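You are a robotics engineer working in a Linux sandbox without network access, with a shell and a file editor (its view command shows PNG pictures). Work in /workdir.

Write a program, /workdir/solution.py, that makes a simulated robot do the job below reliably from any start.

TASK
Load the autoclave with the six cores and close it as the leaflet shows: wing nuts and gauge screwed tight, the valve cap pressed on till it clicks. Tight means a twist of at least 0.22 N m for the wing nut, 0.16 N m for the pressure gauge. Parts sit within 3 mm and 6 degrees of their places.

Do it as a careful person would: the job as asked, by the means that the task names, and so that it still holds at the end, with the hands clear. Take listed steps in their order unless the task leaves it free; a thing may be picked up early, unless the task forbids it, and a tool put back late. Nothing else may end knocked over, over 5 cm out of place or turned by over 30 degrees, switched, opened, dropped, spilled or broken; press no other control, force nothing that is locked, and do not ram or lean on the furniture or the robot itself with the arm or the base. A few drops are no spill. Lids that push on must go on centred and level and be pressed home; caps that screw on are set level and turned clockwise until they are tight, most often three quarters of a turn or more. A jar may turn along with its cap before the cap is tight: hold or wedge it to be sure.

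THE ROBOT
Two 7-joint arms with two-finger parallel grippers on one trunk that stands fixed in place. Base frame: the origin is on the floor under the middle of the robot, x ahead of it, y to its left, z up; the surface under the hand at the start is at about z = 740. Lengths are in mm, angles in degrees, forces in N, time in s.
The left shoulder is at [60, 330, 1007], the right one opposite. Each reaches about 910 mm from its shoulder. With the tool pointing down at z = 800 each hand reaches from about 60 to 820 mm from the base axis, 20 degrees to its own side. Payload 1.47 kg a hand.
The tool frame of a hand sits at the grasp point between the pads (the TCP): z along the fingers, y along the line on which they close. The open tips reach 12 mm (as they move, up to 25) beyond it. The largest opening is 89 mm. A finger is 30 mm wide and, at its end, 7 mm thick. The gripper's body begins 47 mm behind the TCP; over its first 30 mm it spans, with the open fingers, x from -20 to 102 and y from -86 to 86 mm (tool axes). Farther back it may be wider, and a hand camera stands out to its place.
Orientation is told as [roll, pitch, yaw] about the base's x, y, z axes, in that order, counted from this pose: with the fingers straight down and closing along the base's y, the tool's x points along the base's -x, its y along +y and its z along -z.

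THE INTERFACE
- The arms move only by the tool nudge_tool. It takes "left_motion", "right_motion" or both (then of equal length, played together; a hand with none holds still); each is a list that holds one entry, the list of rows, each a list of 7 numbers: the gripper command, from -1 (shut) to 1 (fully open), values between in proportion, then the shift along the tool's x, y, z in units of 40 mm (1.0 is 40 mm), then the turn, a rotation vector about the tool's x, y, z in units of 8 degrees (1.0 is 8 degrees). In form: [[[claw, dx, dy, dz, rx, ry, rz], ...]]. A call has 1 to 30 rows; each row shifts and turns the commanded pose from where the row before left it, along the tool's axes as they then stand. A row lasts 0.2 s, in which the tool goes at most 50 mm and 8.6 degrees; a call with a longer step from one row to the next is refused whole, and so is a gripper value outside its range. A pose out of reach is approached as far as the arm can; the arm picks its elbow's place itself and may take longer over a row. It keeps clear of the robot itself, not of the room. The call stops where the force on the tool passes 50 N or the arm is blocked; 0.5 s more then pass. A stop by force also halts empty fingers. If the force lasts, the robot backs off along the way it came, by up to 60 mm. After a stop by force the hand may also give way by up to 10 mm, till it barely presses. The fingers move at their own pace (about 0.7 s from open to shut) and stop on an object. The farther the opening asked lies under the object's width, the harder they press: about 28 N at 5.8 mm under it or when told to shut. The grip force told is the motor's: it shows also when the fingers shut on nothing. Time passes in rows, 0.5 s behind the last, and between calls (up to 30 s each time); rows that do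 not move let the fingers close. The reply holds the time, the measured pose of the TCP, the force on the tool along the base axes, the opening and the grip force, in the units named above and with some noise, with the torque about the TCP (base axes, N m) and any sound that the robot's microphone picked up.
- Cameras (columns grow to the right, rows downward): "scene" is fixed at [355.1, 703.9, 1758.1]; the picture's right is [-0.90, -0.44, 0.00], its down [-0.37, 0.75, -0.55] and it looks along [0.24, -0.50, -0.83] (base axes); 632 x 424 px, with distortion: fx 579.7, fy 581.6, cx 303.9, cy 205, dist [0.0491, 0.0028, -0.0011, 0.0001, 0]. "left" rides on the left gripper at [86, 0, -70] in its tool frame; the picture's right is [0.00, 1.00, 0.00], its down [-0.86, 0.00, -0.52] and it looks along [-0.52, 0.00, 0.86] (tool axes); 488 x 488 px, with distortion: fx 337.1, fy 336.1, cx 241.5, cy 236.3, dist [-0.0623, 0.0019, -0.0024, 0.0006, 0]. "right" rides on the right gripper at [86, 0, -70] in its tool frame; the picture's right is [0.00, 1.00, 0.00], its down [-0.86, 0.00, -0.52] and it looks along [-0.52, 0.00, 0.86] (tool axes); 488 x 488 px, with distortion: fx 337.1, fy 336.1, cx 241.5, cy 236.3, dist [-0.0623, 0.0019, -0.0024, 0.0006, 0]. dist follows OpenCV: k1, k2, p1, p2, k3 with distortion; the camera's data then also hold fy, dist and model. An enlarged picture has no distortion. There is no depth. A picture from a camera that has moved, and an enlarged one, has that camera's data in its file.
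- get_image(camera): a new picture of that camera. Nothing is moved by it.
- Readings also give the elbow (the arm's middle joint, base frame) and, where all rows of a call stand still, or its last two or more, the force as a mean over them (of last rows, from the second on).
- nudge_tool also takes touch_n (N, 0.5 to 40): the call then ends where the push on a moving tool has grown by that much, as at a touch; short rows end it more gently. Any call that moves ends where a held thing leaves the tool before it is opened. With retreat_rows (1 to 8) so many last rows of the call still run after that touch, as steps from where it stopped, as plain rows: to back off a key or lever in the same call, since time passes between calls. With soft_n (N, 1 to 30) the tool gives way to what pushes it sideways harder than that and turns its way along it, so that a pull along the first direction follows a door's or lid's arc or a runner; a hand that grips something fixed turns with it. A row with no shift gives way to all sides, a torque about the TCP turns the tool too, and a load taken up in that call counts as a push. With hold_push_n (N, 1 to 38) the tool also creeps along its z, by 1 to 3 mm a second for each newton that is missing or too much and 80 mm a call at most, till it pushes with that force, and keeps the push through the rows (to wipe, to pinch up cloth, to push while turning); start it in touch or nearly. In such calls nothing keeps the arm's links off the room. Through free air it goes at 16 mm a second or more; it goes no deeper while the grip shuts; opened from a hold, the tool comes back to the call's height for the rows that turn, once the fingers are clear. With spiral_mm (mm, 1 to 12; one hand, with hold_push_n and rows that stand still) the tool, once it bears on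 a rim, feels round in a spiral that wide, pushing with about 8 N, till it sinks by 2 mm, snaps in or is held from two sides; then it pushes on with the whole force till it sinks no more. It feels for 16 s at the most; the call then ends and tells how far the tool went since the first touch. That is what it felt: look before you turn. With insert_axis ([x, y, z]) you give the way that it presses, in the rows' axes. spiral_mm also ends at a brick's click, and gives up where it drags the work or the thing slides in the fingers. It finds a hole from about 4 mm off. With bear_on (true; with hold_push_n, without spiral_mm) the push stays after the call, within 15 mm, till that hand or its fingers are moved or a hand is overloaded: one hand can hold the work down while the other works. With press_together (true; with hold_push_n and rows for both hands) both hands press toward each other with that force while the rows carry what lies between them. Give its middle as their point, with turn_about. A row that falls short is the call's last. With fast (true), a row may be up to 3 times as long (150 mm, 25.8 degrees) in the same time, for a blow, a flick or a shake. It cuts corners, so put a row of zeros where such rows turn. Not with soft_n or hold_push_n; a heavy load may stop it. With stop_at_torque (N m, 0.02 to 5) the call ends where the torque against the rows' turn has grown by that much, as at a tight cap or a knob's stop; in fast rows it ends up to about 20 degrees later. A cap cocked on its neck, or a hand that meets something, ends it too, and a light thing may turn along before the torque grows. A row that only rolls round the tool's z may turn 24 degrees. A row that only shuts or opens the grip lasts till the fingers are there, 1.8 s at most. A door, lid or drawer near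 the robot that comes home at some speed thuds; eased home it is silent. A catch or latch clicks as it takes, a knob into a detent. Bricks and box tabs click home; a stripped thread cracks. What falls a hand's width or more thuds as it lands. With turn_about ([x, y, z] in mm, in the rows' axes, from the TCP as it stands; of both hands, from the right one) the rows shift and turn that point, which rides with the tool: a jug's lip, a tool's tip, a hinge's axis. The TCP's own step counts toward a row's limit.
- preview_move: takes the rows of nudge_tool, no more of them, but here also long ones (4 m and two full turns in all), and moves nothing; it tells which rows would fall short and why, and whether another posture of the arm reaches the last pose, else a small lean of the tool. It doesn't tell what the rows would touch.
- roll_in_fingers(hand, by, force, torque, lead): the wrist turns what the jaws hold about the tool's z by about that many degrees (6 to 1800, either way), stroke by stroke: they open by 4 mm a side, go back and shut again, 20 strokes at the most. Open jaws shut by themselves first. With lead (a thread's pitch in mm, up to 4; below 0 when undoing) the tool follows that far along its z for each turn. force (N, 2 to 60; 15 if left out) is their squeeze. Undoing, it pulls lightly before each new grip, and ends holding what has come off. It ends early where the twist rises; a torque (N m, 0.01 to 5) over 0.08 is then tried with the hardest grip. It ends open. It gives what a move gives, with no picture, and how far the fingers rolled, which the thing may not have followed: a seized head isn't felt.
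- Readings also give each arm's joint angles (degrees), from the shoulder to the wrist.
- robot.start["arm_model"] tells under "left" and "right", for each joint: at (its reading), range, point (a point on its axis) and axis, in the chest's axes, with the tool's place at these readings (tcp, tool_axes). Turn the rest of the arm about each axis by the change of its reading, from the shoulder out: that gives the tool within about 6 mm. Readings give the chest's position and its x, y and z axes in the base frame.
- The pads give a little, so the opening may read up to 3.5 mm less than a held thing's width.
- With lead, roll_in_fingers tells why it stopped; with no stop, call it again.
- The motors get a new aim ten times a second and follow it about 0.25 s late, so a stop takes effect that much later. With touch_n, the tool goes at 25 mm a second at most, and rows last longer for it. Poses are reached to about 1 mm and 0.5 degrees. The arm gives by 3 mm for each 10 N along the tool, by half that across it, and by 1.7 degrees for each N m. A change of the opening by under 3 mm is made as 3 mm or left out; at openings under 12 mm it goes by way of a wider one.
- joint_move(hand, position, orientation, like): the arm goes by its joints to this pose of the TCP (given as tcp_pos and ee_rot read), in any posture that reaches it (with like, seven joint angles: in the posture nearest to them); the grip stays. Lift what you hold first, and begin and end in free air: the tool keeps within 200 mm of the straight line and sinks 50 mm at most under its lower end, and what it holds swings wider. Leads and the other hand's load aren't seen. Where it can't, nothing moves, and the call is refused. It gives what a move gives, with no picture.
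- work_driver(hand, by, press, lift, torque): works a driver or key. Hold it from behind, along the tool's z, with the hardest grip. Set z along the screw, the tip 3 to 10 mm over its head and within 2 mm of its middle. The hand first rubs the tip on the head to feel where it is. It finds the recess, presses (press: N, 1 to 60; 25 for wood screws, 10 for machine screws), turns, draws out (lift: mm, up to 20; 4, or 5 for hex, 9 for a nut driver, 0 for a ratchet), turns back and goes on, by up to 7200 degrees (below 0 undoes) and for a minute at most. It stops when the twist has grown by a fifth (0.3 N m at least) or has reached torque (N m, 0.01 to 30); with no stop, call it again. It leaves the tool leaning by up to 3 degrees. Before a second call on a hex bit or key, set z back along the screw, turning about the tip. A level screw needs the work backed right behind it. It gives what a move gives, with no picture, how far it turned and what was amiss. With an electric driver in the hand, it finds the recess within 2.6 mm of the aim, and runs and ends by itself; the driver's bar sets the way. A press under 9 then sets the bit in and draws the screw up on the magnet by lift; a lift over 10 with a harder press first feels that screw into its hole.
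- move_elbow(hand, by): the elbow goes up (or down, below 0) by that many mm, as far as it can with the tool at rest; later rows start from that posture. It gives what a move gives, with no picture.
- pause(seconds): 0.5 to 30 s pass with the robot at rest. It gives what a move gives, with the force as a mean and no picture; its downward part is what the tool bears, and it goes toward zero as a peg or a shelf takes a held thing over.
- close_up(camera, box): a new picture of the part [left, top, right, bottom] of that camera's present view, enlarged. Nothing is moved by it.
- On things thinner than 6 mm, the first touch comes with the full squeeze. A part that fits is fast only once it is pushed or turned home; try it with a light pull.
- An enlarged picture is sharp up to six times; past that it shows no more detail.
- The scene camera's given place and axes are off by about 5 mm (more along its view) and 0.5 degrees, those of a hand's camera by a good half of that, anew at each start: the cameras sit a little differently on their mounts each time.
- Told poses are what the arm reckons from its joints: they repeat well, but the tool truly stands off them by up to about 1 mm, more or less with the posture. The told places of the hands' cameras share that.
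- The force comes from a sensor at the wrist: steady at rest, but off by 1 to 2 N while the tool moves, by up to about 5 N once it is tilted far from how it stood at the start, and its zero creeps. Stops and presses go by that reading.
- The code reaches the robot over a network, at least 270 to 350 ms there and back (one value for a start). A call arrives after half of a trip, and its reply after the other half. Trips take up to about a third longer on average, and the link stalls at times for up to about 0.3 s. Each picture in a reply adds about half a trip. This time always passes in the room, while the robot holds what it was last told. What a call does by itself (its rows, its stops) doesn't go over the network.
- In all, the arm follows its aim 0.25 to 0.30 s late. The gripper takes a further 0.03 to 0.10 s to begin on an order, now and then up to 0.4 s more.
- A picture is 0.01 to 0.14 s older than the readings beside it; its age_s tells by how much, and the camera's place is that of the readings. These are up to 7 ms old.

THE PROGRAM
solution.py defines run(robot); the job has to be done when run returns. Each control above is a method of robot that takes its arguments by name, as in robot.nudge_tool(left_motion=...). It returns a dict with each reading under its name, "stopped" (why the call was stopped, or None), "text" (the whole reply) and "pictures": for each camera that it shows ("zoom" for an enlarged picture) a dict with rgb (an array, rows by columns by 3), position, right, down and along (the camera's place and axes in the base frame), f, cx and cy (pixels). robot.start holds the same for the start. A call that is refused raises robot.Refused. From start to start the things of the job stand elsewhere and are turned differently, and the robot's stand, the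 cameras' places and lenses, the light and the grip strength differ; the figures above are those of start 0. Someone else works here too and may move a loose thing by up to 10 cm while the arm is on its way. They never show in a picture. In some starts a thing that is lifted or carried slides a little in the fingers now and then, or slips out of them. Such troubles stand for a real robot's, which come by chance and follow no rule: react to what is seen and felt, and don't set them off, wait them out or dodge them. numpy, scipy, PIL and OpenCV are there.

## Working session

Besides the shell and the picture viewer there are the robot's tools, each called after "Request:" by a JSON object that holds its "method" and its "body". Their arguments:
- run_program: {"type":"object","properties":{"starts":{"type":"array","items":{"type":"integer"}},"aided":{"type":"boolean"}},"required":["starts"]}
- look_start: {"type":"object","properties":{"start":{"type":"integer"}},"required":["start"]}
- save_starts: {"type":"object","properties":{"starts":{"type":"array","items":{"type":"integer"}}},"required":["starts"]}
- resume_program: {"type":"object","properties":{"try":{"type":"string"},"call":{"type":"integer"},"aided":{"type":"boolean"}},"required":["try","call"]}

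Start 0 reads:
clock: 0.0
left_tcp_pos: [348.4, 178.7, 1131.4]
left_ee_rot: [0.0, 0.1, 0.0]
left_force: [0.0, 0.0, 0.0]
left_torque: [0.0, 0.0, 0.0]
left_gripper_width: 88.8
left_finger_force: 0.0
left_joint angles: [51.8, -29.4, -16.8, 115.9, -8.1, 92.6, -143.2]
left_elbow: [9.9, 418.1, 1287.0]
right_tcp_pos: [362.5, -149.1, 1132.0]
right_ee_rot: [0.0, 0.0, 0.0]
right_force: [0.0, 0.0, 0.0]
right_torque: [0.0, 0.0, 0.0]
right_gripper_width: 88.8
right_finger_force: 0.0
right_joint angles: [64.3, -25.9, -24.4, 111.9, -10.4, 91.9, -138.2]
right_elbow: [43.0, -416.0, 1292.1]
chest position: [-0.1, -0.1, 1007.1]
chest axes: [[1.0, 0.0, 0.0], [0.0, 1.0, 0.0], [0.0, 0.0, 1.0]]
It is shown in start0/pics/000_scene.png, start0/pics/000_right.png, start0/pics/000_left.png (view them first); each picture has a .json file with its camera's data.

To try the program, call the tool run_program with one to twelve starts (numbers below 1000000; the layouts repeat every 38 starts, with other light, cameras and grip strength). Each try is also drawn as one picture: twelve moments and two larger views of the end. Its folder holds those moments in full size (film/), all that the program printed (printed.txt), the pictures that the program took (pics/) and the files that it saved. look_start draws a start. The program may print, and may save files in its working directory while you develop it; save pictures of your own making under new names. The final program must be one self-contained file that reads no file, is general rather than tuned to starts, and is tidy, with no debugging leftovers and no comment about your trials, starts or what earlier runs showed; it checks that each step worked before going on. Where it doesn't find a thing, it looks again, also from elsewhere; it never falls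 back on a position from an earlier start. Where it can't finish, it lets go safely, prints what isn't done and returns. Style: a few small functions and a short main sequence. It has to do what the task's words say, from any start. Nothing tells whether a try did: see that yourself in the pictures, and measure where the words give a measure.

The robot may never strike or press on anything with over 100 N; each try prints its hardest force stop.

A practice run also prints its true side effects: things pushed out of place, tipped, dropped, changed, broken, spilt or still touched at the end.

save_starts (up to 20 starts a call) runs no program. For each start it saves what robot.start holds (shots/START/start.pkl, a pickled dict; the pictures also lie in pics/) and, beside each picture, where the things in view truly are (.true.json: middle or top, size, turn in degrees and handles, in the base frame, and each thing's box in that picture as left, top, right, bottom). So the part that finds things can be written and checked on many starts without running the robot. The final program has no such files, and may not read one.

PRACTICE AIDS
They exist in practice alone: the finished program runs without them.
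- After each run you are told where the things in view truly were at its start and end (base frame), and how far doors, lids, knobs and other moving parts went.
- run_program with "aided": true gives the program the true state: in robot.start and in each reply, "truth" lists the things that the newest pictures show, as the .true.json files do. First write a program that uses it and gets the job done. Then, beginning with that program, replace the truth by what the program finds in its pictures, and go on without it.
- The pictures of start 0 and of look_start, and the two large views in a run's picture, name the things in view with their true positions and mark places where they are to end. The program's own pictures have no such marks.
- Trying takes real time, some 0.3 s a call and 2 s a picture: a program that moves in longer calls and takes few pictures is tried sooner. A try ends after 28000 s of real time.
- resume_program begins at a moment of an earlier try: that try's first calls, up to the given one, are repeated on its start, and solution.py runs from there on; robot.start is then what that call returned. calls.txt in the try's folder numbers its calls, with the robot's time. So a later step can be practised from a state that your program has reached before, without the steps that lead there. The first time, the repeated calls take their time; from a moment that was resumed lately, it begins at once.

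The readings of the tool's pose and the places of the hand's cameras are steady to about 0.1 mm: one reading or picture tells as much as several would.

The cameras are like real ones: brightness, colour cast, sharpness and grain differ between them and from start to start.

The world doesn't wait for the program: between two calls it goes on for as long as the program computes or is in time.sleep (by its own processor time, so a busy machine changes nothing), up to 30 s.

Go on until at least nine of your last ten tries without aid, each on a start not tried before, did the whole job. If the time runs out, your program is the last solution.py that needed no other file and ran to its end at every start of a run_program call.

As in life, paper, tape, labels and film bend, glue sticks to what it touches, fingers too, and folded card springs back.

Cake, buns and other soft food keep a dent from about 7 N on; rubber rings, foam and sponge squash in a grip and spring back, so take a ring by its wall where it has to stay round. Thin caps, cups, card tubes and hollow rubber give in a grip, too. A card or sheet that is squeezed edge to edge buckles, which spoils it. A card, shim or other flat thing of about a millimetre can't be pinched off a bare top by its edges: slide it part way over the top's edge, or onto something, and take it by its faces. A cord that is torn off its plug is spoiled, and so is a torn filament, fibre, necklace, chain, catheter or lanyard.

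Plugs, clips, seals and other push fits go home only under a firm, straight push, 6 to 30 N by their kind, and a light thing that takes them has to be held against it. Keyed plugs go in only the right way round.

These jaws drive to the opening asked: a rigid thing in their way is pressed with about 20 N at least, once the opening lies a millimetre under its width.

```bash
cd /workdir; ls -laR . | head -50; cat start0/pics/*.json; nproc; free -g; python3 --version
```

```text
.:
total 16
drwxr-xr-x  4 agent agent 4096 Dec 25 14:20 .
drwxr-xr-x 22 root  root  4096 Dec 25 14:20 ..
drwxr-xr-x  2 agent agent 4096 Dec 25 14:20 pics
drwxr-xr-x  3 agent agent 4096 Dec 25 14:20 start0

./pics:
total 8
drwxr-xr-x 2 agent agent 4096 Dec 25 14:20 .
drwxr-xr-x 4 agent agent 4096 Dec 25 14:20 ..

./start0:
total 12
drwxr-xr-x 3 agent agent 4096 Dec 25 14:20 .
drwxr-xr-x 4 agent agent 4096 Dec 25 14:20 ..
drwxr-xr-x 2 agent agent 4096 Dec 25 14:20 pics

./start0/pics:
total 1028
drwxr-xr-x 2 agent agent   4096 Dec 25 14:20 .
drwxr-xr-x 3 agent agent   4096 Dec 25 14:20 ..
-rw-r--r-- 1 agent agent    272 Jan  1  1970 000_left.json
-rw-r--r-- 1 agent agent 318495 Jan  1  1970 000_left.png
-rw-r--r-- 1 agent agent    272 Jan  1  1970 000_right.json
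-rw-r--r-- 1 agent agent 312878 Jan  1  1970 000_right.png
-rw-r--r-- 1 agent agent    274 Jan  1  1970 000_scene.json
-rw-r--r-- 1 agent agent 396586 Jan  1  1970 000_scene.png
{"position": [262.7, 177.8, 1200.9], "right": [-0.0007, 1.0, 0.0008], "down": [0.8579, 0.0002, 0.5137], "along": [0.5137, 0.0011, -0.8579], "f": 337.1, "cx": 241.5, "cy": 236.3, "fy": 336.1, "dist": [-0.0623, 0.0019, -0.0024, 0.0006, 0], "model": "radial", "age_s": 0.045}{"position": [276.3, -149.3, 1202.4], "right": [-0.0, 1.0, -0.0001], "down": [0.8569, 0.0001, 0.5155], "along": [0.5155, -0.0001, -0.8569], "f": 337.1, "cx": 241.5, "cy": 236.3, "fy": 336.1, "dist": [-0.0623, 0.0019, -0.0024, 0.0006, 0], "model": "radial", "age_s": 0.044}{"position": [355.1, 703.9, 1758.1], "right": [-0.8974, -0.4412, 0.0], "down": [-0.3673, 0.747, -0.5541], "along": [0.2445, -0.4972, -0.8325], "f": 579.7, "cx": 303.9, "cy": 205.0, "fy": 581.6, "dist": [0.0491, 0.0028, -0.0011, 0.0001, 0], "model": "radial", "age_s": 0.061}2
               total        used        free      shared  buff/cache   available
Mem:               3           0           3           0           0           3
Swap:              0           0           0
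Python 3.13.15
```

View /workdir/start0/pics/000_scene.png

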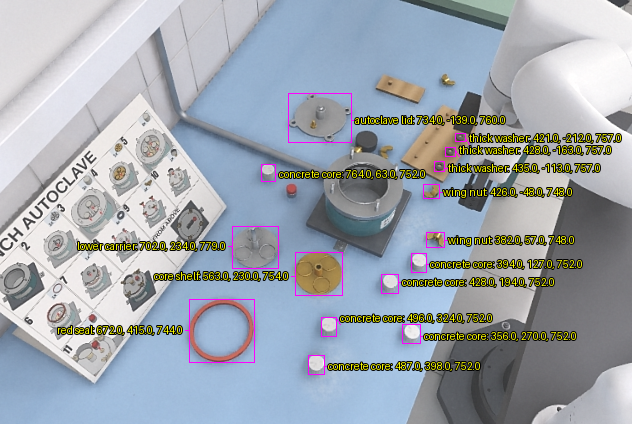

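View /workdir/start0/pics/000_left.png

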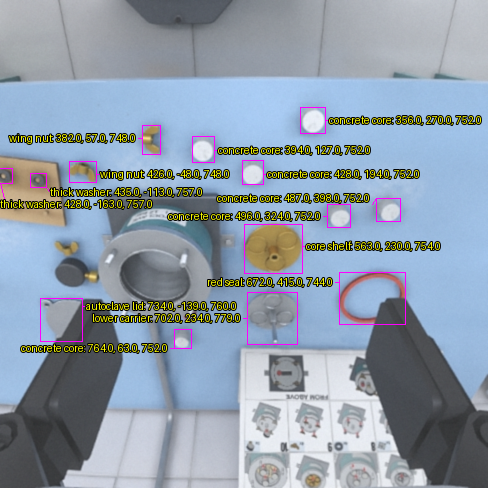

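View /workdir/start0/pics/000_right.png

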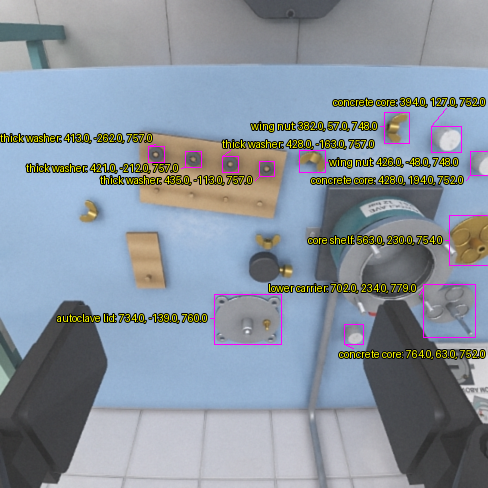

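Request:
{"method": "save_starts", "body": {"starts": [0,1,2,3,4,5,6,7,8,9,10,11,12,13,14,15,16,17,18,19]}}

```text
shots/0: start.pkl, pics/000_scene.true.json, pics/000_right.true.json, pics/000_left.true.json
shots/1: start.pkl, pics/000_scene.true.json, pics/000_right.true.json, pics/000_left.true.json
shots/2: start.pkl, pics/000_scene.true.json, pics/000_right.true.json, pics/000_left.true.json
shots/3: start.pkl, pics/000_scene.true.json, pics/000_right.true.json, pics/000_left.true.json
shots/4: start.pkl, pics/000_scene.true.json, pics/000_right.true.json, pics/000_left.true.json
shots/5: start.pkl, pics/000_scene.true.json, pics/000_right.true.json, pics/000_left.true.json
shots/6: start.pkl, pics/000_scene.true.json, pics/000_right.true.json, pics/000_left.true.json
shots/7: start.pkl, pics/000_scene.true.json, pics/000_right.true.json, pics/000_left.true.json
shots/8: start.pkl, pics/000_scene.true.json, pics/000_right.true.json, pics/000_left.true.json
shots/9: start.pkl, pics/000_scene.true.json, pics/000_right.true.json, pics/000_left.true.json
shots/10: start.pkl, pics/000_scene.true.json, pics/000_right.true.json, pics/000_left.true.json
shots/11: start.pkl, pics/000_scene.true.json, pics/000_right.true.json, pics/000_left.true.json
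shots/12: start.pkl, pics/000_scene.true.json, pics/000_right.true.json, pics/000_left.true.json
shots/13: start.pkl, pics/000_scene.true.json, pics/000_right.true.json, pics/000_left.true.json
shots/14: start.pkl, pics/000_scene.true.json, pics/000_right.true.json, pics/000_left.true.json
shots/15: start.pkl, pics/000_scene.true.json, pics/000_right.true.json, pics/000_left.true.json
shots/16: start.pkl, pics/000_scene.true.json, pics/000_right.true.json, pics/000_left.true.json
shots/17: start.pkl, pics/000_scene.true.json, pics/000_right.true.json, pics/000_left.true.json
shots/18: start.pkl, pics/000_scene.true.json, pics/000_right.true.json, pics/000_left.true.json
shots/19: start.pkl, pics/000_scene.true.json, pics/000_right.true.json, pics/000_left.true.json
```

```bash
cd /workdir; ls shots shots/0 shots/0/pics; cat shots/0/pics/*scene.true.json | head -c 7000
```

```text
shots:
0
1
10
11
12
13
14
15
16
17
18
19
2
3
4
5
6
7
8
9

shots/0:
pics
start.pkl

shots/0/pics:
000_left.json
000_left.png
000_left.true.json
000_right.json
000_right.png
000_right.true.json
000_scene.json
000_scene.png
000_scene.true.json
{"time_s": 0.0, "things": [{"name": "lower carrier", "centre": [702.0, 234.0, 779.0], "size": [93.0, 93.0, 78.0], "yaw": 91.0, "tilt": 0, "foot_top_z": [740.0, 818.0], "box": [232, 226, 278, 268]}, {"name": "core shelf", "centre": [563.0, 230.0, 754.0], "size": [93.0, 93.0, 28.0], "yaw": -80.0, "tilt": 0, "foot_top_z": [740.0, 768.0], "box": [295, 252, 342, 295]}, {"name": "concrete core", "centre": [428.0, 194.0, 752.0], "size": [28.0, 28.0, 24.0], "yaw": -5.0, "tilt": 0, "foot_top_z": [740.0, 764.0], "box": [381, 274, 398, 293]}, {"name": "concrete core", "centre": [394.0, 127.0, 752.0], "size": [28.0, 28.0, 24.0], "yaw": 60.0, "tilt": 0, "foot_top_z": [740.0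, 764.0], "box": [411, 253, 426, 272]}, {"name": "concrete core", "centre": [764.0, 63.0, 752.0], "size": [28.0, 28.0, 24.0], "yaw": -125.0, "tilt": 0, "foot_top_z": [740.0, 764.0], "box": [261, 164, 275, 181]}, {"name": "concrete core", "centre": [496.0, 324.0, 752.0], "size": [28.0, 28.0, 24.0], "yaw": 135.0, "tilt": 0, "foot_top_z": [740.0, 764.0], "box": [321, 317, 336, 336]}, {"name": "concrete core", "centre": [356.0, 270.0, 752.0], "size": [28.0, 28.0, 24.0], "yaw": 90.0, "tilt": 0, "foot_top_z": [740.0, 764.0], "box": [402, 324, 420, 343]}, {"name": "concrete core", "centre": [487.0, 398.0, 752.0], "size": [28.0, 28.0, 24.0], "yaw": -171.0, "tilt": 0, "foot_top_z": [740.0, 764.0], "box": [308, 355, 324, 374]}, {"name": "red seal", "centre": [672.0, 415.0, 744.0], "size": [118.0, 118.0, 8.0], "yaw": -92.0, "tilt": 0, "foot_top_z": [740.0, 748.0], "box": [189, 299, 254, 362]}, {"name": "autoclave lid", "centre": [734.0, -139.0, 760.0], "size": [121.0, 121.0, 41.0], "yaw": 88.0, "tilt": 0, "foot_top_z": [740.0, 781.0], "box": [288, 93, 351, 142]}, {"name": "thick washer", "centre": [435.0, -113.0, 757.0], "size": [21.0, 21.0, 5.0], "yaw": -98.0, "tilt": 0, "foot_top_z": [755.0, 760.0], "box": [434, 161, 444, 171]}, {"name": "thick washer", "centre": [428.0, -163.0, 757.0], "size": [21.0, 21.0, 5.0], "yaw": -98.0, "tilt": 0, "foot_top_z": [755.0, 760.0], "box": [445, 147, 455, 156]}, {"name": "thick washer", "centre": [421.0, -212.0, 757.0], "size": [21.0, 21.0, 5.0], "yaw": -98.0, "tilt": 0, "foot_top_z": [755.0, 760.0], "box": [455, 133, 465, 141]}, {"name": "thick washer", "centre": [413.0, -262.0, 757.0], "size": [21.0, 21.0, 5.0], "yaw": -98.0, "tilt": 0, "foot_top_z": [755.0, 760.0]}, {"name": "wing nut", "centre": [382.0, 57.0, 748.0], "size": [38.0, 16.0, 22.0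], "yaw": 174.0, "tilt": 90, "foot_top_z": [740.0, 756.0], "box": [426, 232, 444, 247]}, {"name": "wing nut", "centre": [426.0, -48.0, 748.0], "size": [38.0, 16.0, 22.0], "yaw": 67.0, "tilt": 90, "foot_top_z": [740.0, 756.0], "box": [423, 184, 439, 198]}]}
```

```bash
cd /workdir; cat > solution.py <<'EOF'
import numpy as np
from PIL import Image
def run(robot):
    print({k:(v if k not in('pictures','text') else None) for k,v in robot.start.items()})
    print(robot.start['text'])
    for i,box in enumerate([[0,90,200,390],[0,200,100,300],[50,170,150,270],[90,120,190,220],[20,280,120,380],[70,230,170,330],[120,170,220,270],[280,60,480,260]]):
        r=robot.close_up(camera='scene',box=box)
        p=r['pictures']['zoom']
        print({k:(v if k!='rgb' else v.shape) for k,v in p.items()})
    print(r['text'])
    print(r.keys())
EOF
```

```text
(no output)
```

Request:
{"method": "run_program", "body": {"starts": [0], "aided": true}}

```text
start 0: the program ran to its end; ended at 3 s after 8 calls; force stops 0; side effects: none; picture: runs/002_start0/film.png
truly, at the start (base frame, mm): lower carrier middle [702.0, 234.0, 779.0], turned 91.0 degrees; core shelf middle [563.0, 230.0, 754.0], turned -80.0 degrees; concrete core middle [428.0, 194.0, 752.0], turned -5.0 degrees; concrete core middle [394.0, 127.0, 752.0], turned 60.0 degrees; concrete core middle [764.0, 63.0, 752.0], turned -125.0 degrees; concrete core middle [496.0, 324.0, 752.0], turned 135.0 degrees; concrete core middle [356.0, 270.0, 752.0], turned 90.0 degrees; concrete core middle [487.0, 398.0, 752.0], turned -171.0 degrees; red seal middle [672.0, 415.0, 744.0], turned -92.0 degrees; autoclave lid middle [734.0, -139.0, 760.0], turned 88.0 degrees; thick washer middle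 [435.0, -113.0, 757.0], turned -98.0 degrees; thick washer middle [428.0, -163.0, 757.0], turned -98.0 degrees; thick washer middle [421.0, -212.0, 757.0], turned -98.0 degrees; thick washer middle [413.0, -262.0, 757.0], turned -98.0 degrees; wing nut middle [382.0, 57.0, 748.0], turned 174.0 degrees; wing nut middle [426.0, -48.0, 748.0], turned 67.0 degrees
truly, at the end (base frame, mm): lower carrier middle [702.0, 234.0, 779.0], turned 91.0 degrees; core shelf middle [563.0, 230.0, 754.0], turned -80.0 degrees; concrete core middle [428.0, 194.0, 752.0], turned -5.0 degrees; concrete core middle [394.0, 127.0, 752.0], turned 60.0 degrees; concrete core middle [764.0, 63.0, 752.0], turned -125.0 degrees; concrete core middle [496.0, 324.0, 752.0], turned 135.0 degrees; concrete core middle [356.0, 270.0, 752.0], turned 90.0 degrees; concrete core middle [487.0, 398.0, 752.0], turned -171.0 degrees; red seal middle [672.0, 415.0, 744.0], turned -92.0 degrees; autoclave lid middle [734.0, -139.0, 760.0], turned 88.0 degrees; thick washer middle [435.0, -113.0, 757.0], turned -98.0 degrees; thick washer middle [428.0, -163.0, 757.0], turned -98.0 degrees; thick washer middle [421.0, -212.0, 757.0], turned -98.0 degrees; thick washer middle [413.0, -262.0, 757.0], turned -98.0 degrees; wing nut middle [382.0, 57.0, 748.0], turned 174.0 degrees; wing nut middle [426.0, -48.0, 748.0], turned 67.0 degrees
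 0.0]
right_torque: [0.0, 0.0, 0.0]
right_gripper_width: 88.8
right_finger_force: 0.0
right_joint angles: [64.3, -25.9, -24.4, 111.9, -10.4, 91.9, -138.2]
right_elbow: [43.0, -416.0, 1292.1]
chest position: [-0.1, -0.1, 1007.1]
chest axes: [[1.0, 0.0, 0.0], [0.0, 1.0, 0.0], [0.0, 0.0, 1.0]]
{'position': array([ 355.1,  703.9, 1758.1]), 'right': array([-0.8974, -0.4412,  0.    ]), 'down': array([-0.3673,  0.747 , -0.5541]), 'along': array([ 0.2445, -0.4972, -0.8325]), 'f': 820.6, 'cx': 466.1, 'cy': 161.6, 'age_s': 0.098, 'rgb': (421, 632, 3)}
{'position': array([ 355.1,  703.9, 1758.1]), 'right': array([-0.8974, -0.4412,  0.    ]), 'down': array([-0.3673,  0.747 , -0.5541]), 'along': array([ 0.2445, -0.4972, -0.8325]), 'f': 2466.2, 'cx': 1384.6, 'cy': 20.8, 'age_s': 0.062, 'rgb': (421, 632, 3)}
{'position': array([ 355.1,  703.9, 1758.1]), 'right': array([-0.8974, -0.4412,  0.    ]), 'down': array([-0.3673,  0.747 , -0.5541]), 'along': array([ 0.2445, -0.4972, -0.8325]), 'f': 2459.9, 'cx': 1175.0, 'cy': 147.0, 'age_s': 0.103, 'rgb': (421, 632, 3)}
{'position': array([ 355.1,  703.9, 1758.1]), 'right': array([-0.8974, -0.4412,  0.    ]), 'down': array([-0.3673,  0.747 , -0.5541]), 'along': array([ 0.2445, -0.4972, -0.8325]), 'f': 2457.9, 'cx': 1007.1, 'cy': 357.8, 'age_s': 0.067, 'rgb': (421, 632, 3)}
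{'position': array([ 355.1,  703.9, 1758.1]), 'right': array([-0.8974, -0.4412,  0.    ]), 'down': array([-0.3673,  0.747 , -0.5541]), 'along': array([ 0.2445, -0.4972, -0.8325]), 'f': 2466.2, 'cx': 1300.4, 'cy': -315.0, 'age_s': 0.098, 'rgb': (421, 632, 3)}
{'position': array([ 355.1,  703.9, 1758.1]), 'right': array([-0.8974, -0.4412,  0.    ]), 'down': array([-0.3673,  0.747 , -0.5541]), 'along': array([ 0.2445, -0.4972, -0.8325]), 'f': 2462.0, 'cx': 1091.9, 'cy': -105.7, 'age_s': 0.072, 'rgb': (421, 632, 3)}
{'position': array([ 355.1,  703.9, 1758.1]), 'right': array([-0.8974, -0.4412,  0.    ]), 'down': array([-0.3673,  0.747 , -0.5541]), 'along': array([ 0.2445, -0.4972, -0.8325]), 'f': 2453.8, 'cx': 880.6, 'cy': 147.4, 'age_s': 0.103, 'rgb': (421, 632, 3)}
{'position': array([ 355.1,  703.9, 1758.1]), 'right': array([-0.8974, -0.4412,  0.    ]), 'down': array([-0.3673,  0.747 , -0.5541]), 'along': array([ 0.2445, -0.4972, -0.8325]), 'f': 1229.0, 'cx': 155.5, 'cy': 305.0, 'age_s': 0.077, 'rgb': (421, 632, 3)}
2.12 times; it has an f, cx and cy of its own
dict_keys(['stopped', 'text', '2.12 times; it has an f, cx and cy of its own', 'truth', 'pictures'])
```

```bash
cd /workdir; ls -R runs/002_start0; cat runs/002_start0/calls.txt; head -c 5000 runs/002_start0/printed.txt | cut -c1-3500
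```

```text
runs/002_start0:
calls.txt
film
film.png
pics
printed.txt
solution.py

runs/002_start0/film:
00_0s.png
01_0s.png
02_0s.png
03_0s.png
04_0s.png
05_0s.png
06_3s.png
07_3s.png
08_3s.png
09_3s.png
10_3s.png
11_3s.png

runs/002_start0/pics:
000_left.json
000_left.png
000_right.json
000_right.png
000_scene.json
000_scene.png
001_zoom.json
001_zoom.png
002_zoom.json
002_zoom.png
003_zoom.json
003_zoom.png
004_zoom.json
004_zoom.png
005_zoom.json
005_zoom.png
006_zoom.json
006_zoom.png
007_zoom.json
007_zoom.png
008_zoom.json
008_zoom.png
1 0.2 s close_up
2 0.6 s close_up
3 1.0 s close_up
4 1.5 s close_up
5 1.9 s close_up
6 2.3 s close_up
7 2.8 s close_up
8 3.2 s close_up
{'stopped': None, 'text': None, 'clock': 0.0, 'left_tcp_pos': [348.4, 178.7, 1131.4], 'left_ee_rot': [0.0, 0.1, 0.0], 'left_force': [0.0, 0.0, 0.0], 'left_torque': [0.0, 0.0, 0.0], 'left_gripper_width': 88.8, 'left_finger_force': 0.0, 'left_joint angles': [51.8, -29.4, -16.8, 115.9, -8.1, 92.6, -143.2], 'left_elbow': [9.9, 418.1, 1287.0], 'right_tcp_pos': [362.5, -149.1, 1132.0], 'right_ee_rot': [0.0, 0.0, 0.0], 'right_force': [0.0, 0.0, 0.0], 'right_torque': [0.0, 0.0, 0.0], 'right_gripper_width': 88.8, 'right_finger_force': 0.0, 'right_joint angles': [64.3, -25.9, -24.4, 111.9, -10.4, 91.9, -138.2], 'right_elbow': [43.0, -416.0, 1292.1], 'chest position': [-0.1, -0.1, 1007.1], 'chest axes': [[1.0, 0.0, 0.0], [0.0, 1.0, 0.0], [0.0, 0.0, 1.0]], 'truth': [{'name': 'lower carrier', 'centre': [702.0, 234.0, 779.0], 'size': [93.0, 93.0, 78.0], 'yaw': 91.0, 'tilt': 0, 'foot_top_z': [740.0, 818.0]}, {'name': 'core shelf', 'centre': [563.0, 230.0, 754.0], 'size': [93.0, 93.0, 28.0], 'yaw': -80.0, 'tilt': 0, 'foot_top_z': [740.0, 768.0]}, {'name': 'concrete core', 'centre': [428.0, 194.0, 752.0], 'size': [28.0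, 28.0, 24.0], 'yaw': -5.0, 'tilt': 0, 'foot_top_z': [740.0, 764.0]}, {'name': 'concrete core', 'centre': [394.0, 127.0, 752.0], 'size': [28.0, 28.0, 24.0], 'yaw': 60.0, 'tilt': 0, 'foot_top_z': [740.0, 764.0]}, {'name': 'concrete core', 'centre': [764.0, 63.0, 752.0], 'size': [28.0, 28.0, 24.0], 'yaw': -125.0, 'tilt': 0, 'foot_top_z': [740.0, 764.0]}, {'name': 'concrete core', 'centre': [496.0, 324.0, 752.0], 'size': [28.0, 28.0, 24.0], 'yaw': 135.0, 'tilt': 0, 'foot_top_z': [740.0, 764.0]}, {'name': 'concrete core', 'centre': [356.0, 270.0, 752.0], 'size': [28.0, 28.0, 24.0], 'yaw': 90.0, 'tilt': 0, 'foot_top_z': [740.0, 764.0]}, {'name': 'concrete core', 'centre': [487.0, 398.0, 752.0], 'size': [28.0, 28.0, 24.0], 'yaw': -171.0, 'tilt': 0, 'foot_top_z': [740.0, 764.0]}, {'name': 'red seal', 'centre': [672.0, 415.0, 744.0], 'size': [118.0, 118.0, 8.0], 'yaw': -92.0, 'tilt': 0, 'foot_top_z': [740.0, 748.0]}, {'name': 'autoclave lid', 'centre': [734.0, -139.0, 760.0], 'size': [121.0, 121.0, 41.0], 'yaw': 88.0, 'tilt': 0, 'foot_top_z': [740.0, 781.0]}, {'name': 'thick washer', 'centre': [435.0, -113.0, 757.0], 'size': [21.0, 21.0, 5.0], 'yaw': -98.0, 'tilt': 0, 'foot_top_z': [755.0, 760.0]}, {'name': 'thick washer', 'centre': [428.0, -163.0, 757.0], 'size': [21.0, 21.0, 5.0], 'yaw': -98.0, 'tilt': 0, 'foot_top_z': [755.0, 760.0]}, {'name': 'thick washer', 'centre': [421.0, -212.0, 757.0], 'size': [21.0, 21.0, 5.0], 'yaw': -98.0, 'tilt': 0, 'foot_top_z': [755.0, 760.0]}, {'name': 'thick washer', 'centre': [413.0, -262.0, 757.0], 'size': [21.0, 21.0, 5.0], 'yaw': -98.0, 'tilt': 0, 'foot_top_z': [755.0, 760.0]}, {'name': 'wing nut', 'centre': [382.0, 57.0, 748.0], 'size': [38.0, 16.0, 22.0], 'yaw': 174.0, 'tilt': 90, 'foot_top_z': [740.0, 756.0]}, {'name': 'wing nut', 'centre':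 [426.0, -48.0, 748.0], 'size': [38.0, 16.0, 22.0], 'yaw': 67.0, 'tilt': 90, 'foot_top_z': [740.0, 756.0]}], 'pictures': None, 'arm_model': {'left': {'at': [51.85, -29.44, -16.77, 115.89, -8.14, 92.56, -143.2], 'range': [[-175.0, 175.0], [-116.0, 118.0], [-175.0, 175.0], [-3.0, 181.0], [-175.0, 175.0], [-95.0, 178.0], [-175.0, 175.0]], 'point': [[60.0, 330.0, 0.0], [60.0, 330.0, 0.0], [-29.0, 443.2, 255.2], [10.0, 418.2, 279.9], [288.0, 224.0, 371.3], [288.0, 224.0, 371.3], [348.7, 178.6, 274.2]], 'axis': [[0.0, 0.0, -1.0], [0.7864, 0.6177, 0.0], [0.3036, -0.3865, -0.870
clock: 0.0
left_tcp_pos: [348.4, 178.7, 1131.4]
left_ee_rot: [0.0, 0.1, 0.0]
left_force: [0.0, 0.0, 0.0]
left_torque: [0.0, 0.0, 0.0]
left_gripper_width: 88.8
left_finger_force: 0.0
left_joint angles: [51.8, -29.4, -16.8, 115.9, -8.1, 92.6, -143.2]
left_elbow: [9.9, 418.1, 1287.0]
right_tcp_pos: [362.5, -149.1, 1132.0]
right_ee_rot: [0.0, 0.0, 0.0]
right_force: [0.0, 0.0, 0.0]
right_torque: [0.0, 0.0, 0.0]
right_gripper_width: 88.8
right_finger_force: 0.0
right_joint angles: [64.3, 
```

View /workdir/runs/002_start0/film.png

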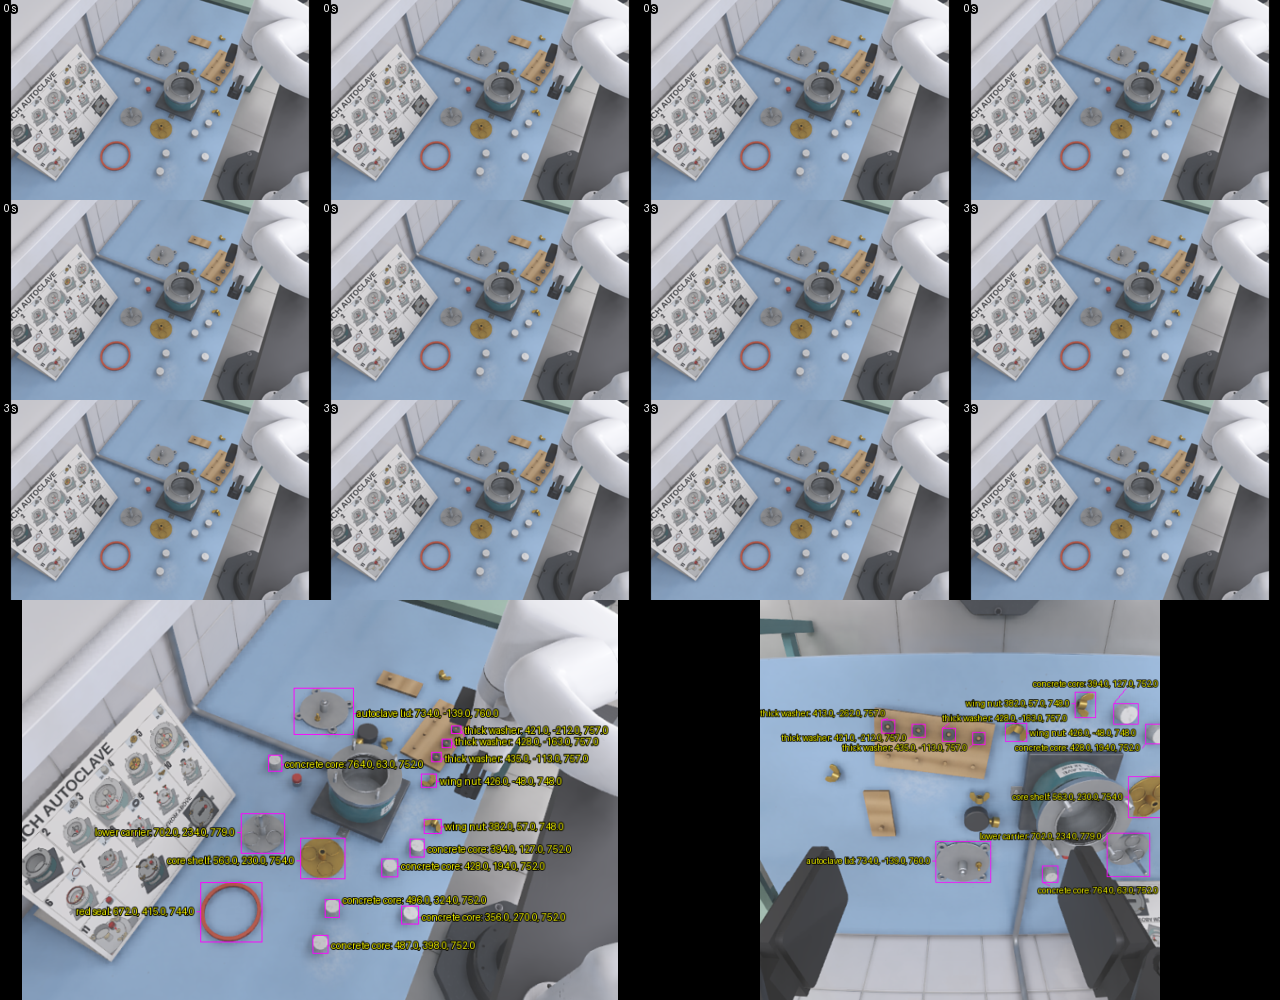

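```bash
cd /workdir; mkdir -p v; cat > mont.py <<'EOF'
import sys
from PIL import Image
def mont(files,out,cols=2,scale=1.0):
    ims=[Image.open(f).convert('RGB') for f in files]
    ims=[i.resize((int(i.width*scale),int(i.height*scale)),Image.LANCZOS) for i in ims]
    w=max(i.width for i in ims);h=max(i.height for i in ims)
    rows=(len(ims)+cols-1)//cols
    M=Image.new('RGB',(w*cols,h*rows))
    for k,i in enumerate(ims): M.paste(i,((k%cols)*w,(k//cols)*h))
    M.save(out)
if __name__=='__main__':
    mont(sys.argv[4:],sys.argv[1],int(sys.argv[2]),float(sys.argv[3]))
EOF
python3 mont.py v/a.png 2 1 runs/002_start0/pics/00[1-8]_zoom.png
```

```text
(no output)
```

View /workdir/v/a.png

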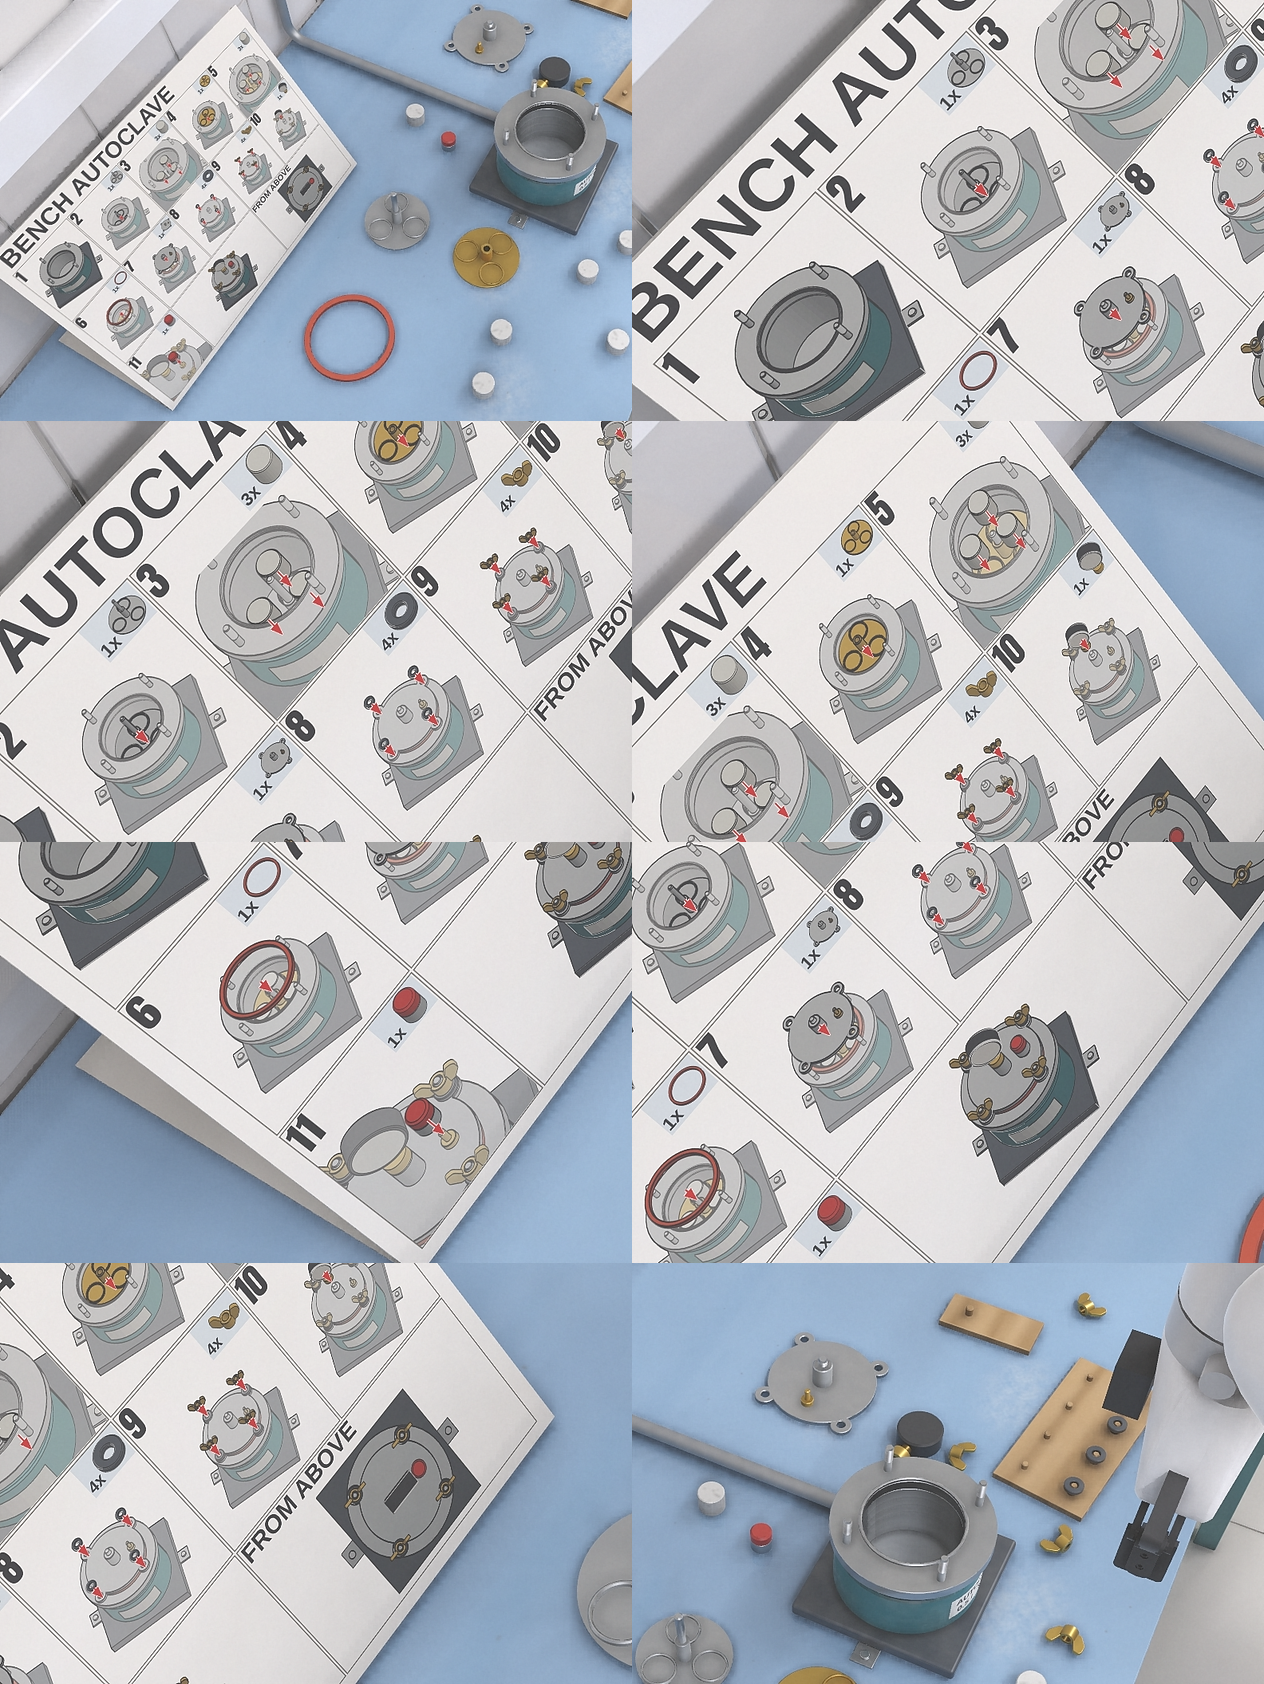

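```bash
cd /workdir; python3 mont.py v/a.png 3 0.9 shots/{1,2,3,4,5,6,7,8,9,10,11,12}/pics/000_scene.png; python3 - <<'EOF'
import json,pickle,numpy as np
for s in range(20):
    st=pickle.load(open(f'shots/{s}/start.pkl','rb'))
    T={}
    for c in ['scene','left','right']:
        for t in json.load(open(f'shots/{s}/pics/000_{c}.true.json'))['things']:
            T[(t['name'],tuple(t['centre']))]=t
    print(s,len(T),st['chest position'],st['left_tcp_pos'],st['right_tcp_pos'],st['pictures']['scene']['position'],st['pictures']['scene']['rgb'].shape,st['pictures']['left']['rgb'].shape,st['pictures']['left']['f'], sorted(set(k[0] for k in T))[-3:] )
    if s<4:
        for k,t in T.items():
            if t['name'] not in('concrete core','thick washer'): print('    ',t['name'],t['centre'],t['size'],t['yaw'],t['tilt'],t['foot_top_z'])
EOF
```

```text
0 16 [-0.1, -0.1, 1007.1] [348.4, 178.7, 1131.4] [362.5, -149.1, 1132.0] [ 355.1  703.9 1758.1] (424, 632, 3) (488, 488, 3) 337.1 ['red seal', 'thick washer', 'wing nut']
     lower carrier [702.0, 234.0, 779.0] [93.0, 93.0, 78.0] 91.0 0 [740.0, 818.0]
     core shelf [563.0, 230.0, 754.0] [93.0, 93.0, 28.0] -80.0 0 [740.0, 768.0]
     red seal [672.0, 415.0, 744.0] [118.0, 118.0, 8.0] -92.0 0 [740.0, 748.0]
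     autoclave lid [734.0, -139.0, 760.0] [121.0, 121.0, 41.0] 88.0 0 [740.0, 781.0]
     wing nut [382.0, 57.0, 748.0] [38.0, 16.0, 22.0] 174.0 90 [740.0, 756.0]
     wing nut [426.0, -48.0, 748.0] [38.0, 16.0, 22.0] 67.0 90 [740.0, 756.0]
1 16 [-0.1, -0.2, 1007.1] [369.0, 132.1, 1117.2] [482.1, -327.7, 1048.6] [  81.6  895.7 1841.6] (424, 632, 3) (488, 488, 3) 337.1 ['red seal', 'thick washer', 'wing nut']
     lower carrier [513.0, -72.0, 779.0] [93.0, 93.0, 78.0] -64.0 0 [740.0, 818.0]
     core shelf [790.0, 388.0, 754.0] [93.0, 93.0, 28.0] 73.0 0 [740.0, 768.0]
     red seal [747.0, 186.0, 744.0] [118.0, 118.0, 8.0] 82.0 0 [740.0, 748.0]
     autoclave lid [810.0, -171.0, 760.0] [121.0, 121.0, 41.0] -160.0 0 [740.0, 781.0]
     wing nut [501.0, 108.0, 748.0] [38.0, 16.0, 22.0] 121.0 90 [740.0, 756.0]
     wing nut [595.0, -240.0, 748.0] [38.0, 16.0, 22.0] -99.0 90 [740.0, 756.0]
2 16 [-0.3, 0.2, 1007.2] [362.6, 148.1, 1115.4] [352.3, -171.0, 1119.8] [ -23.6 1436.8 1864.9] (424, 632, 3) (488, 488, 3) 337.1 ['red seal', 'thick washer', 'wing nut']
     lower carrier [596.0, 152.0, 779.0] [93.0, 93.0, 78.0] -146.0 0 [740.0, 818.0]
     core shelf [356.0, 168.0, 754.0] [93.0, 93.0, 28.0] 64.0 0 [740.0, 768.0]
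     red seal [588.0, 337.0, 744.0] [118.0, 118.0, 8.0] 45.0 0 [740.0, 748.0]
     autoclave lid [720.0, -217.0, 760.0] [121.0, 121.0, 41.0] -86.0 0 [740.0, 781.0]
     wing nut [464.0, -118.0, 748.0] [38.0, 16.0, 22.0] 138.0 90 [740.0, 756.0]
     wing nut [560.0, -250.0, 748.0] [38.0, 16.0, 22.0] -58.0 90 [740.0, 756.0]
3 16 [-0.1, -0.2, 1007.1] [362.9, 146.3, 1124.6] [371.9, -122.8, 1077.7] [ 243.6 1018.3 1830.5] (424, 632, 3) (488, 488, 3) 337.1 ['red seal', 'thick washer', 'wing nut']
     lower carrier [746.0, 103.0, 779.0] [93.0, 93.0, 78.0] -67.0 0 [740.0, 818.0]
     core shelf [510.0, 213.0, 754.0] [93.0, 93.0, 28.0] -30.0 0 [740.0, 768.0]
     red seal [666.0, 253.0, 744.0] [118.0, 118.0, 8.0] -171.0 0 [740.0, 748.0]
     autoclave lid [604.0, -215.0, 760.0] [121.0, 121.0, 41.0] 178.0 0 [740.0, 781.0]
     wing nut [461.0, 86.0, 748.0] [38.0, 16.0, 22.0] 38.0 90 [740.0, 756.0]
     wing nut [493.0, 31.0, 748.0] [38.0, 16.0, 22.0] 131.0 90 [734.0, 761.0]
4 16 [-0.1, 0.1, 1007.0] [406.5, 221.5, 1080.4] [362.1, -148.9, 1138.8] [ 338.  -771.2 1462.7] (424, 632, 3) (488, 488, 3) 337.1 ['red seal', 'thick washer', 'wing nut']
5 16 [0.1, 0.1, 1006.9] [365.6, 140.0, 1103.5] [393.6, -243.9, 1109.5] [ 176.3 -870.2 1569.3] (424, 632, 3) (488, 488, 3) 337.1 ['red seal', 'thick washer', 'wing nut']
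6 16 [0.0, 0.0, 1006.9] [362.1, 148.0, 1100.0] [440.0, -143.0, 1053.0] [ 151.   456.9 1780. ] (424, 632, 3) (488, 488, 3) 337.1 ['red seal', 'thick washer', 'wing nut']
7 16 [0.1, -0.0, 1007.0] [366.3, 138.7, 1091.8] [439.5, -252.0, 1070.4] [ 172.7  130.6 1911.4] (424, 632, 3) (488, 488, 3) 337.1 ['red seal', 'thick washer', 'wing nut']
8 16 [0.1, 0.1, 1007.0] [430.0, 171.0, 1067.7] [368.2, -133.0, 1082.6] [  161.4 -1001.7  1247.5] (424, 632, 3) (488, 488, 3) 337.1 ['red seal', 'thick washer', 'wing nut']
9 16 [0.0, -0.0, 1007.2] [413.6, 207.9, 1092.5] [349.0, -177.4, 1118.7] [ 239.7 -744.3 1565.7] (424, 632, 3) (488, 488, 3) 337.1 ['red seal', 'thick washer', 'wing nut']
10 16 [-0.1, 0.0, 1007.0] [441.2, 139.7, 1045.1] [341.8, -192.8, 1107.8] [   6.1 -919.8 1884. ] (424, 632, 3) (488, 488, 3) 337.1 ['red seal', 'thick washer', 'wing nut']
11 16 [0.1, 0.1, 1007.0] [380.8, 89.3, 1132.2] [414.7, -205.8, 1088.1] [ 467.5  712.8 1641.3] (424, 632, 3) (488, 488, 3) 337.1 ['red seal', 'thick washer', 'wing nut']
12 16 [0.1, 0.0, 1007.2] [430.9, 166.6, 1073.9] [403.1, -228.4, 1059.3] [ 261.5 -853.8 1513.9] (424, 632, 3) (488, 488, 3) 337.1 ['red seal', 'thick washer', 'wing nut']
13 16 [-0.0, -0.1, 1007.1] [369.7, 129.5, 1130.1] [391.0, -247.3, 1064.7] [ 155.9  719.  1581.2] (424, 632, 3) (488, 488, 3) 337.1 ['red seal', 'thick washer', 'wing nut']
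14 16 [0.2, 0.1, 1007.0] [373.3, 115.9, 1076.9] [440.6, -240.8, 1061.2] [ 324.3  789.9 1443.7] (424, 632, 3) (488, 488, 3) 337.1 ['red seal', 'thick washer', 'wing nut']
15 16 [0.0, 0.1, 1007.0] [398.1, 236.1, 1079.5] [440.0, -141.8, 1043.8] [ 178.   800.1 1519.3] (424, 632, 3) (488, 488, 3) 337.1 ['red seal', 'thick washer', 'wing nut']
16 16 [-0.0, -0.0, 1007.1] [351.3, 174.3, 1139.6] [377.6, -103.4, 1101.6] [ 118.8 -773.3 1432.3] (424, 632, 3) (488, 488, 3) 337.1 ['red seal', 'thick washer', 'wing nut']
17 16 [-0.1, -0.0, 1006.8] [375.4, 112.2, 1131.1] [361.7, -149.9, 1098.8] [  99.7  752.9 1622.3] (424, 632, 3) (488, 488, 3) 337.1 ['red seal', 'thick washer', 'wing nut']
18 16 [0.1, -0.1, 1007.0] [410.6, 393.8, 1065.5] [502.9, -74.1, 1122.1] [ 394.2  662.  1765.1] (424, 632, 3) (488, 488, 3) 337.1 ['red seal', 'thick washer', 'wing nut']
19 16 [-0.0, 0.1, 1007.1] [365.6, 139.8, 1143.1] [352.4, -170.3, 1104.8] [ 102.  -719.5 1502.3] (424, 632, 3) (488, 488, 3) 337.1 ['red seal', 'thick washer', 'wing nut']
```

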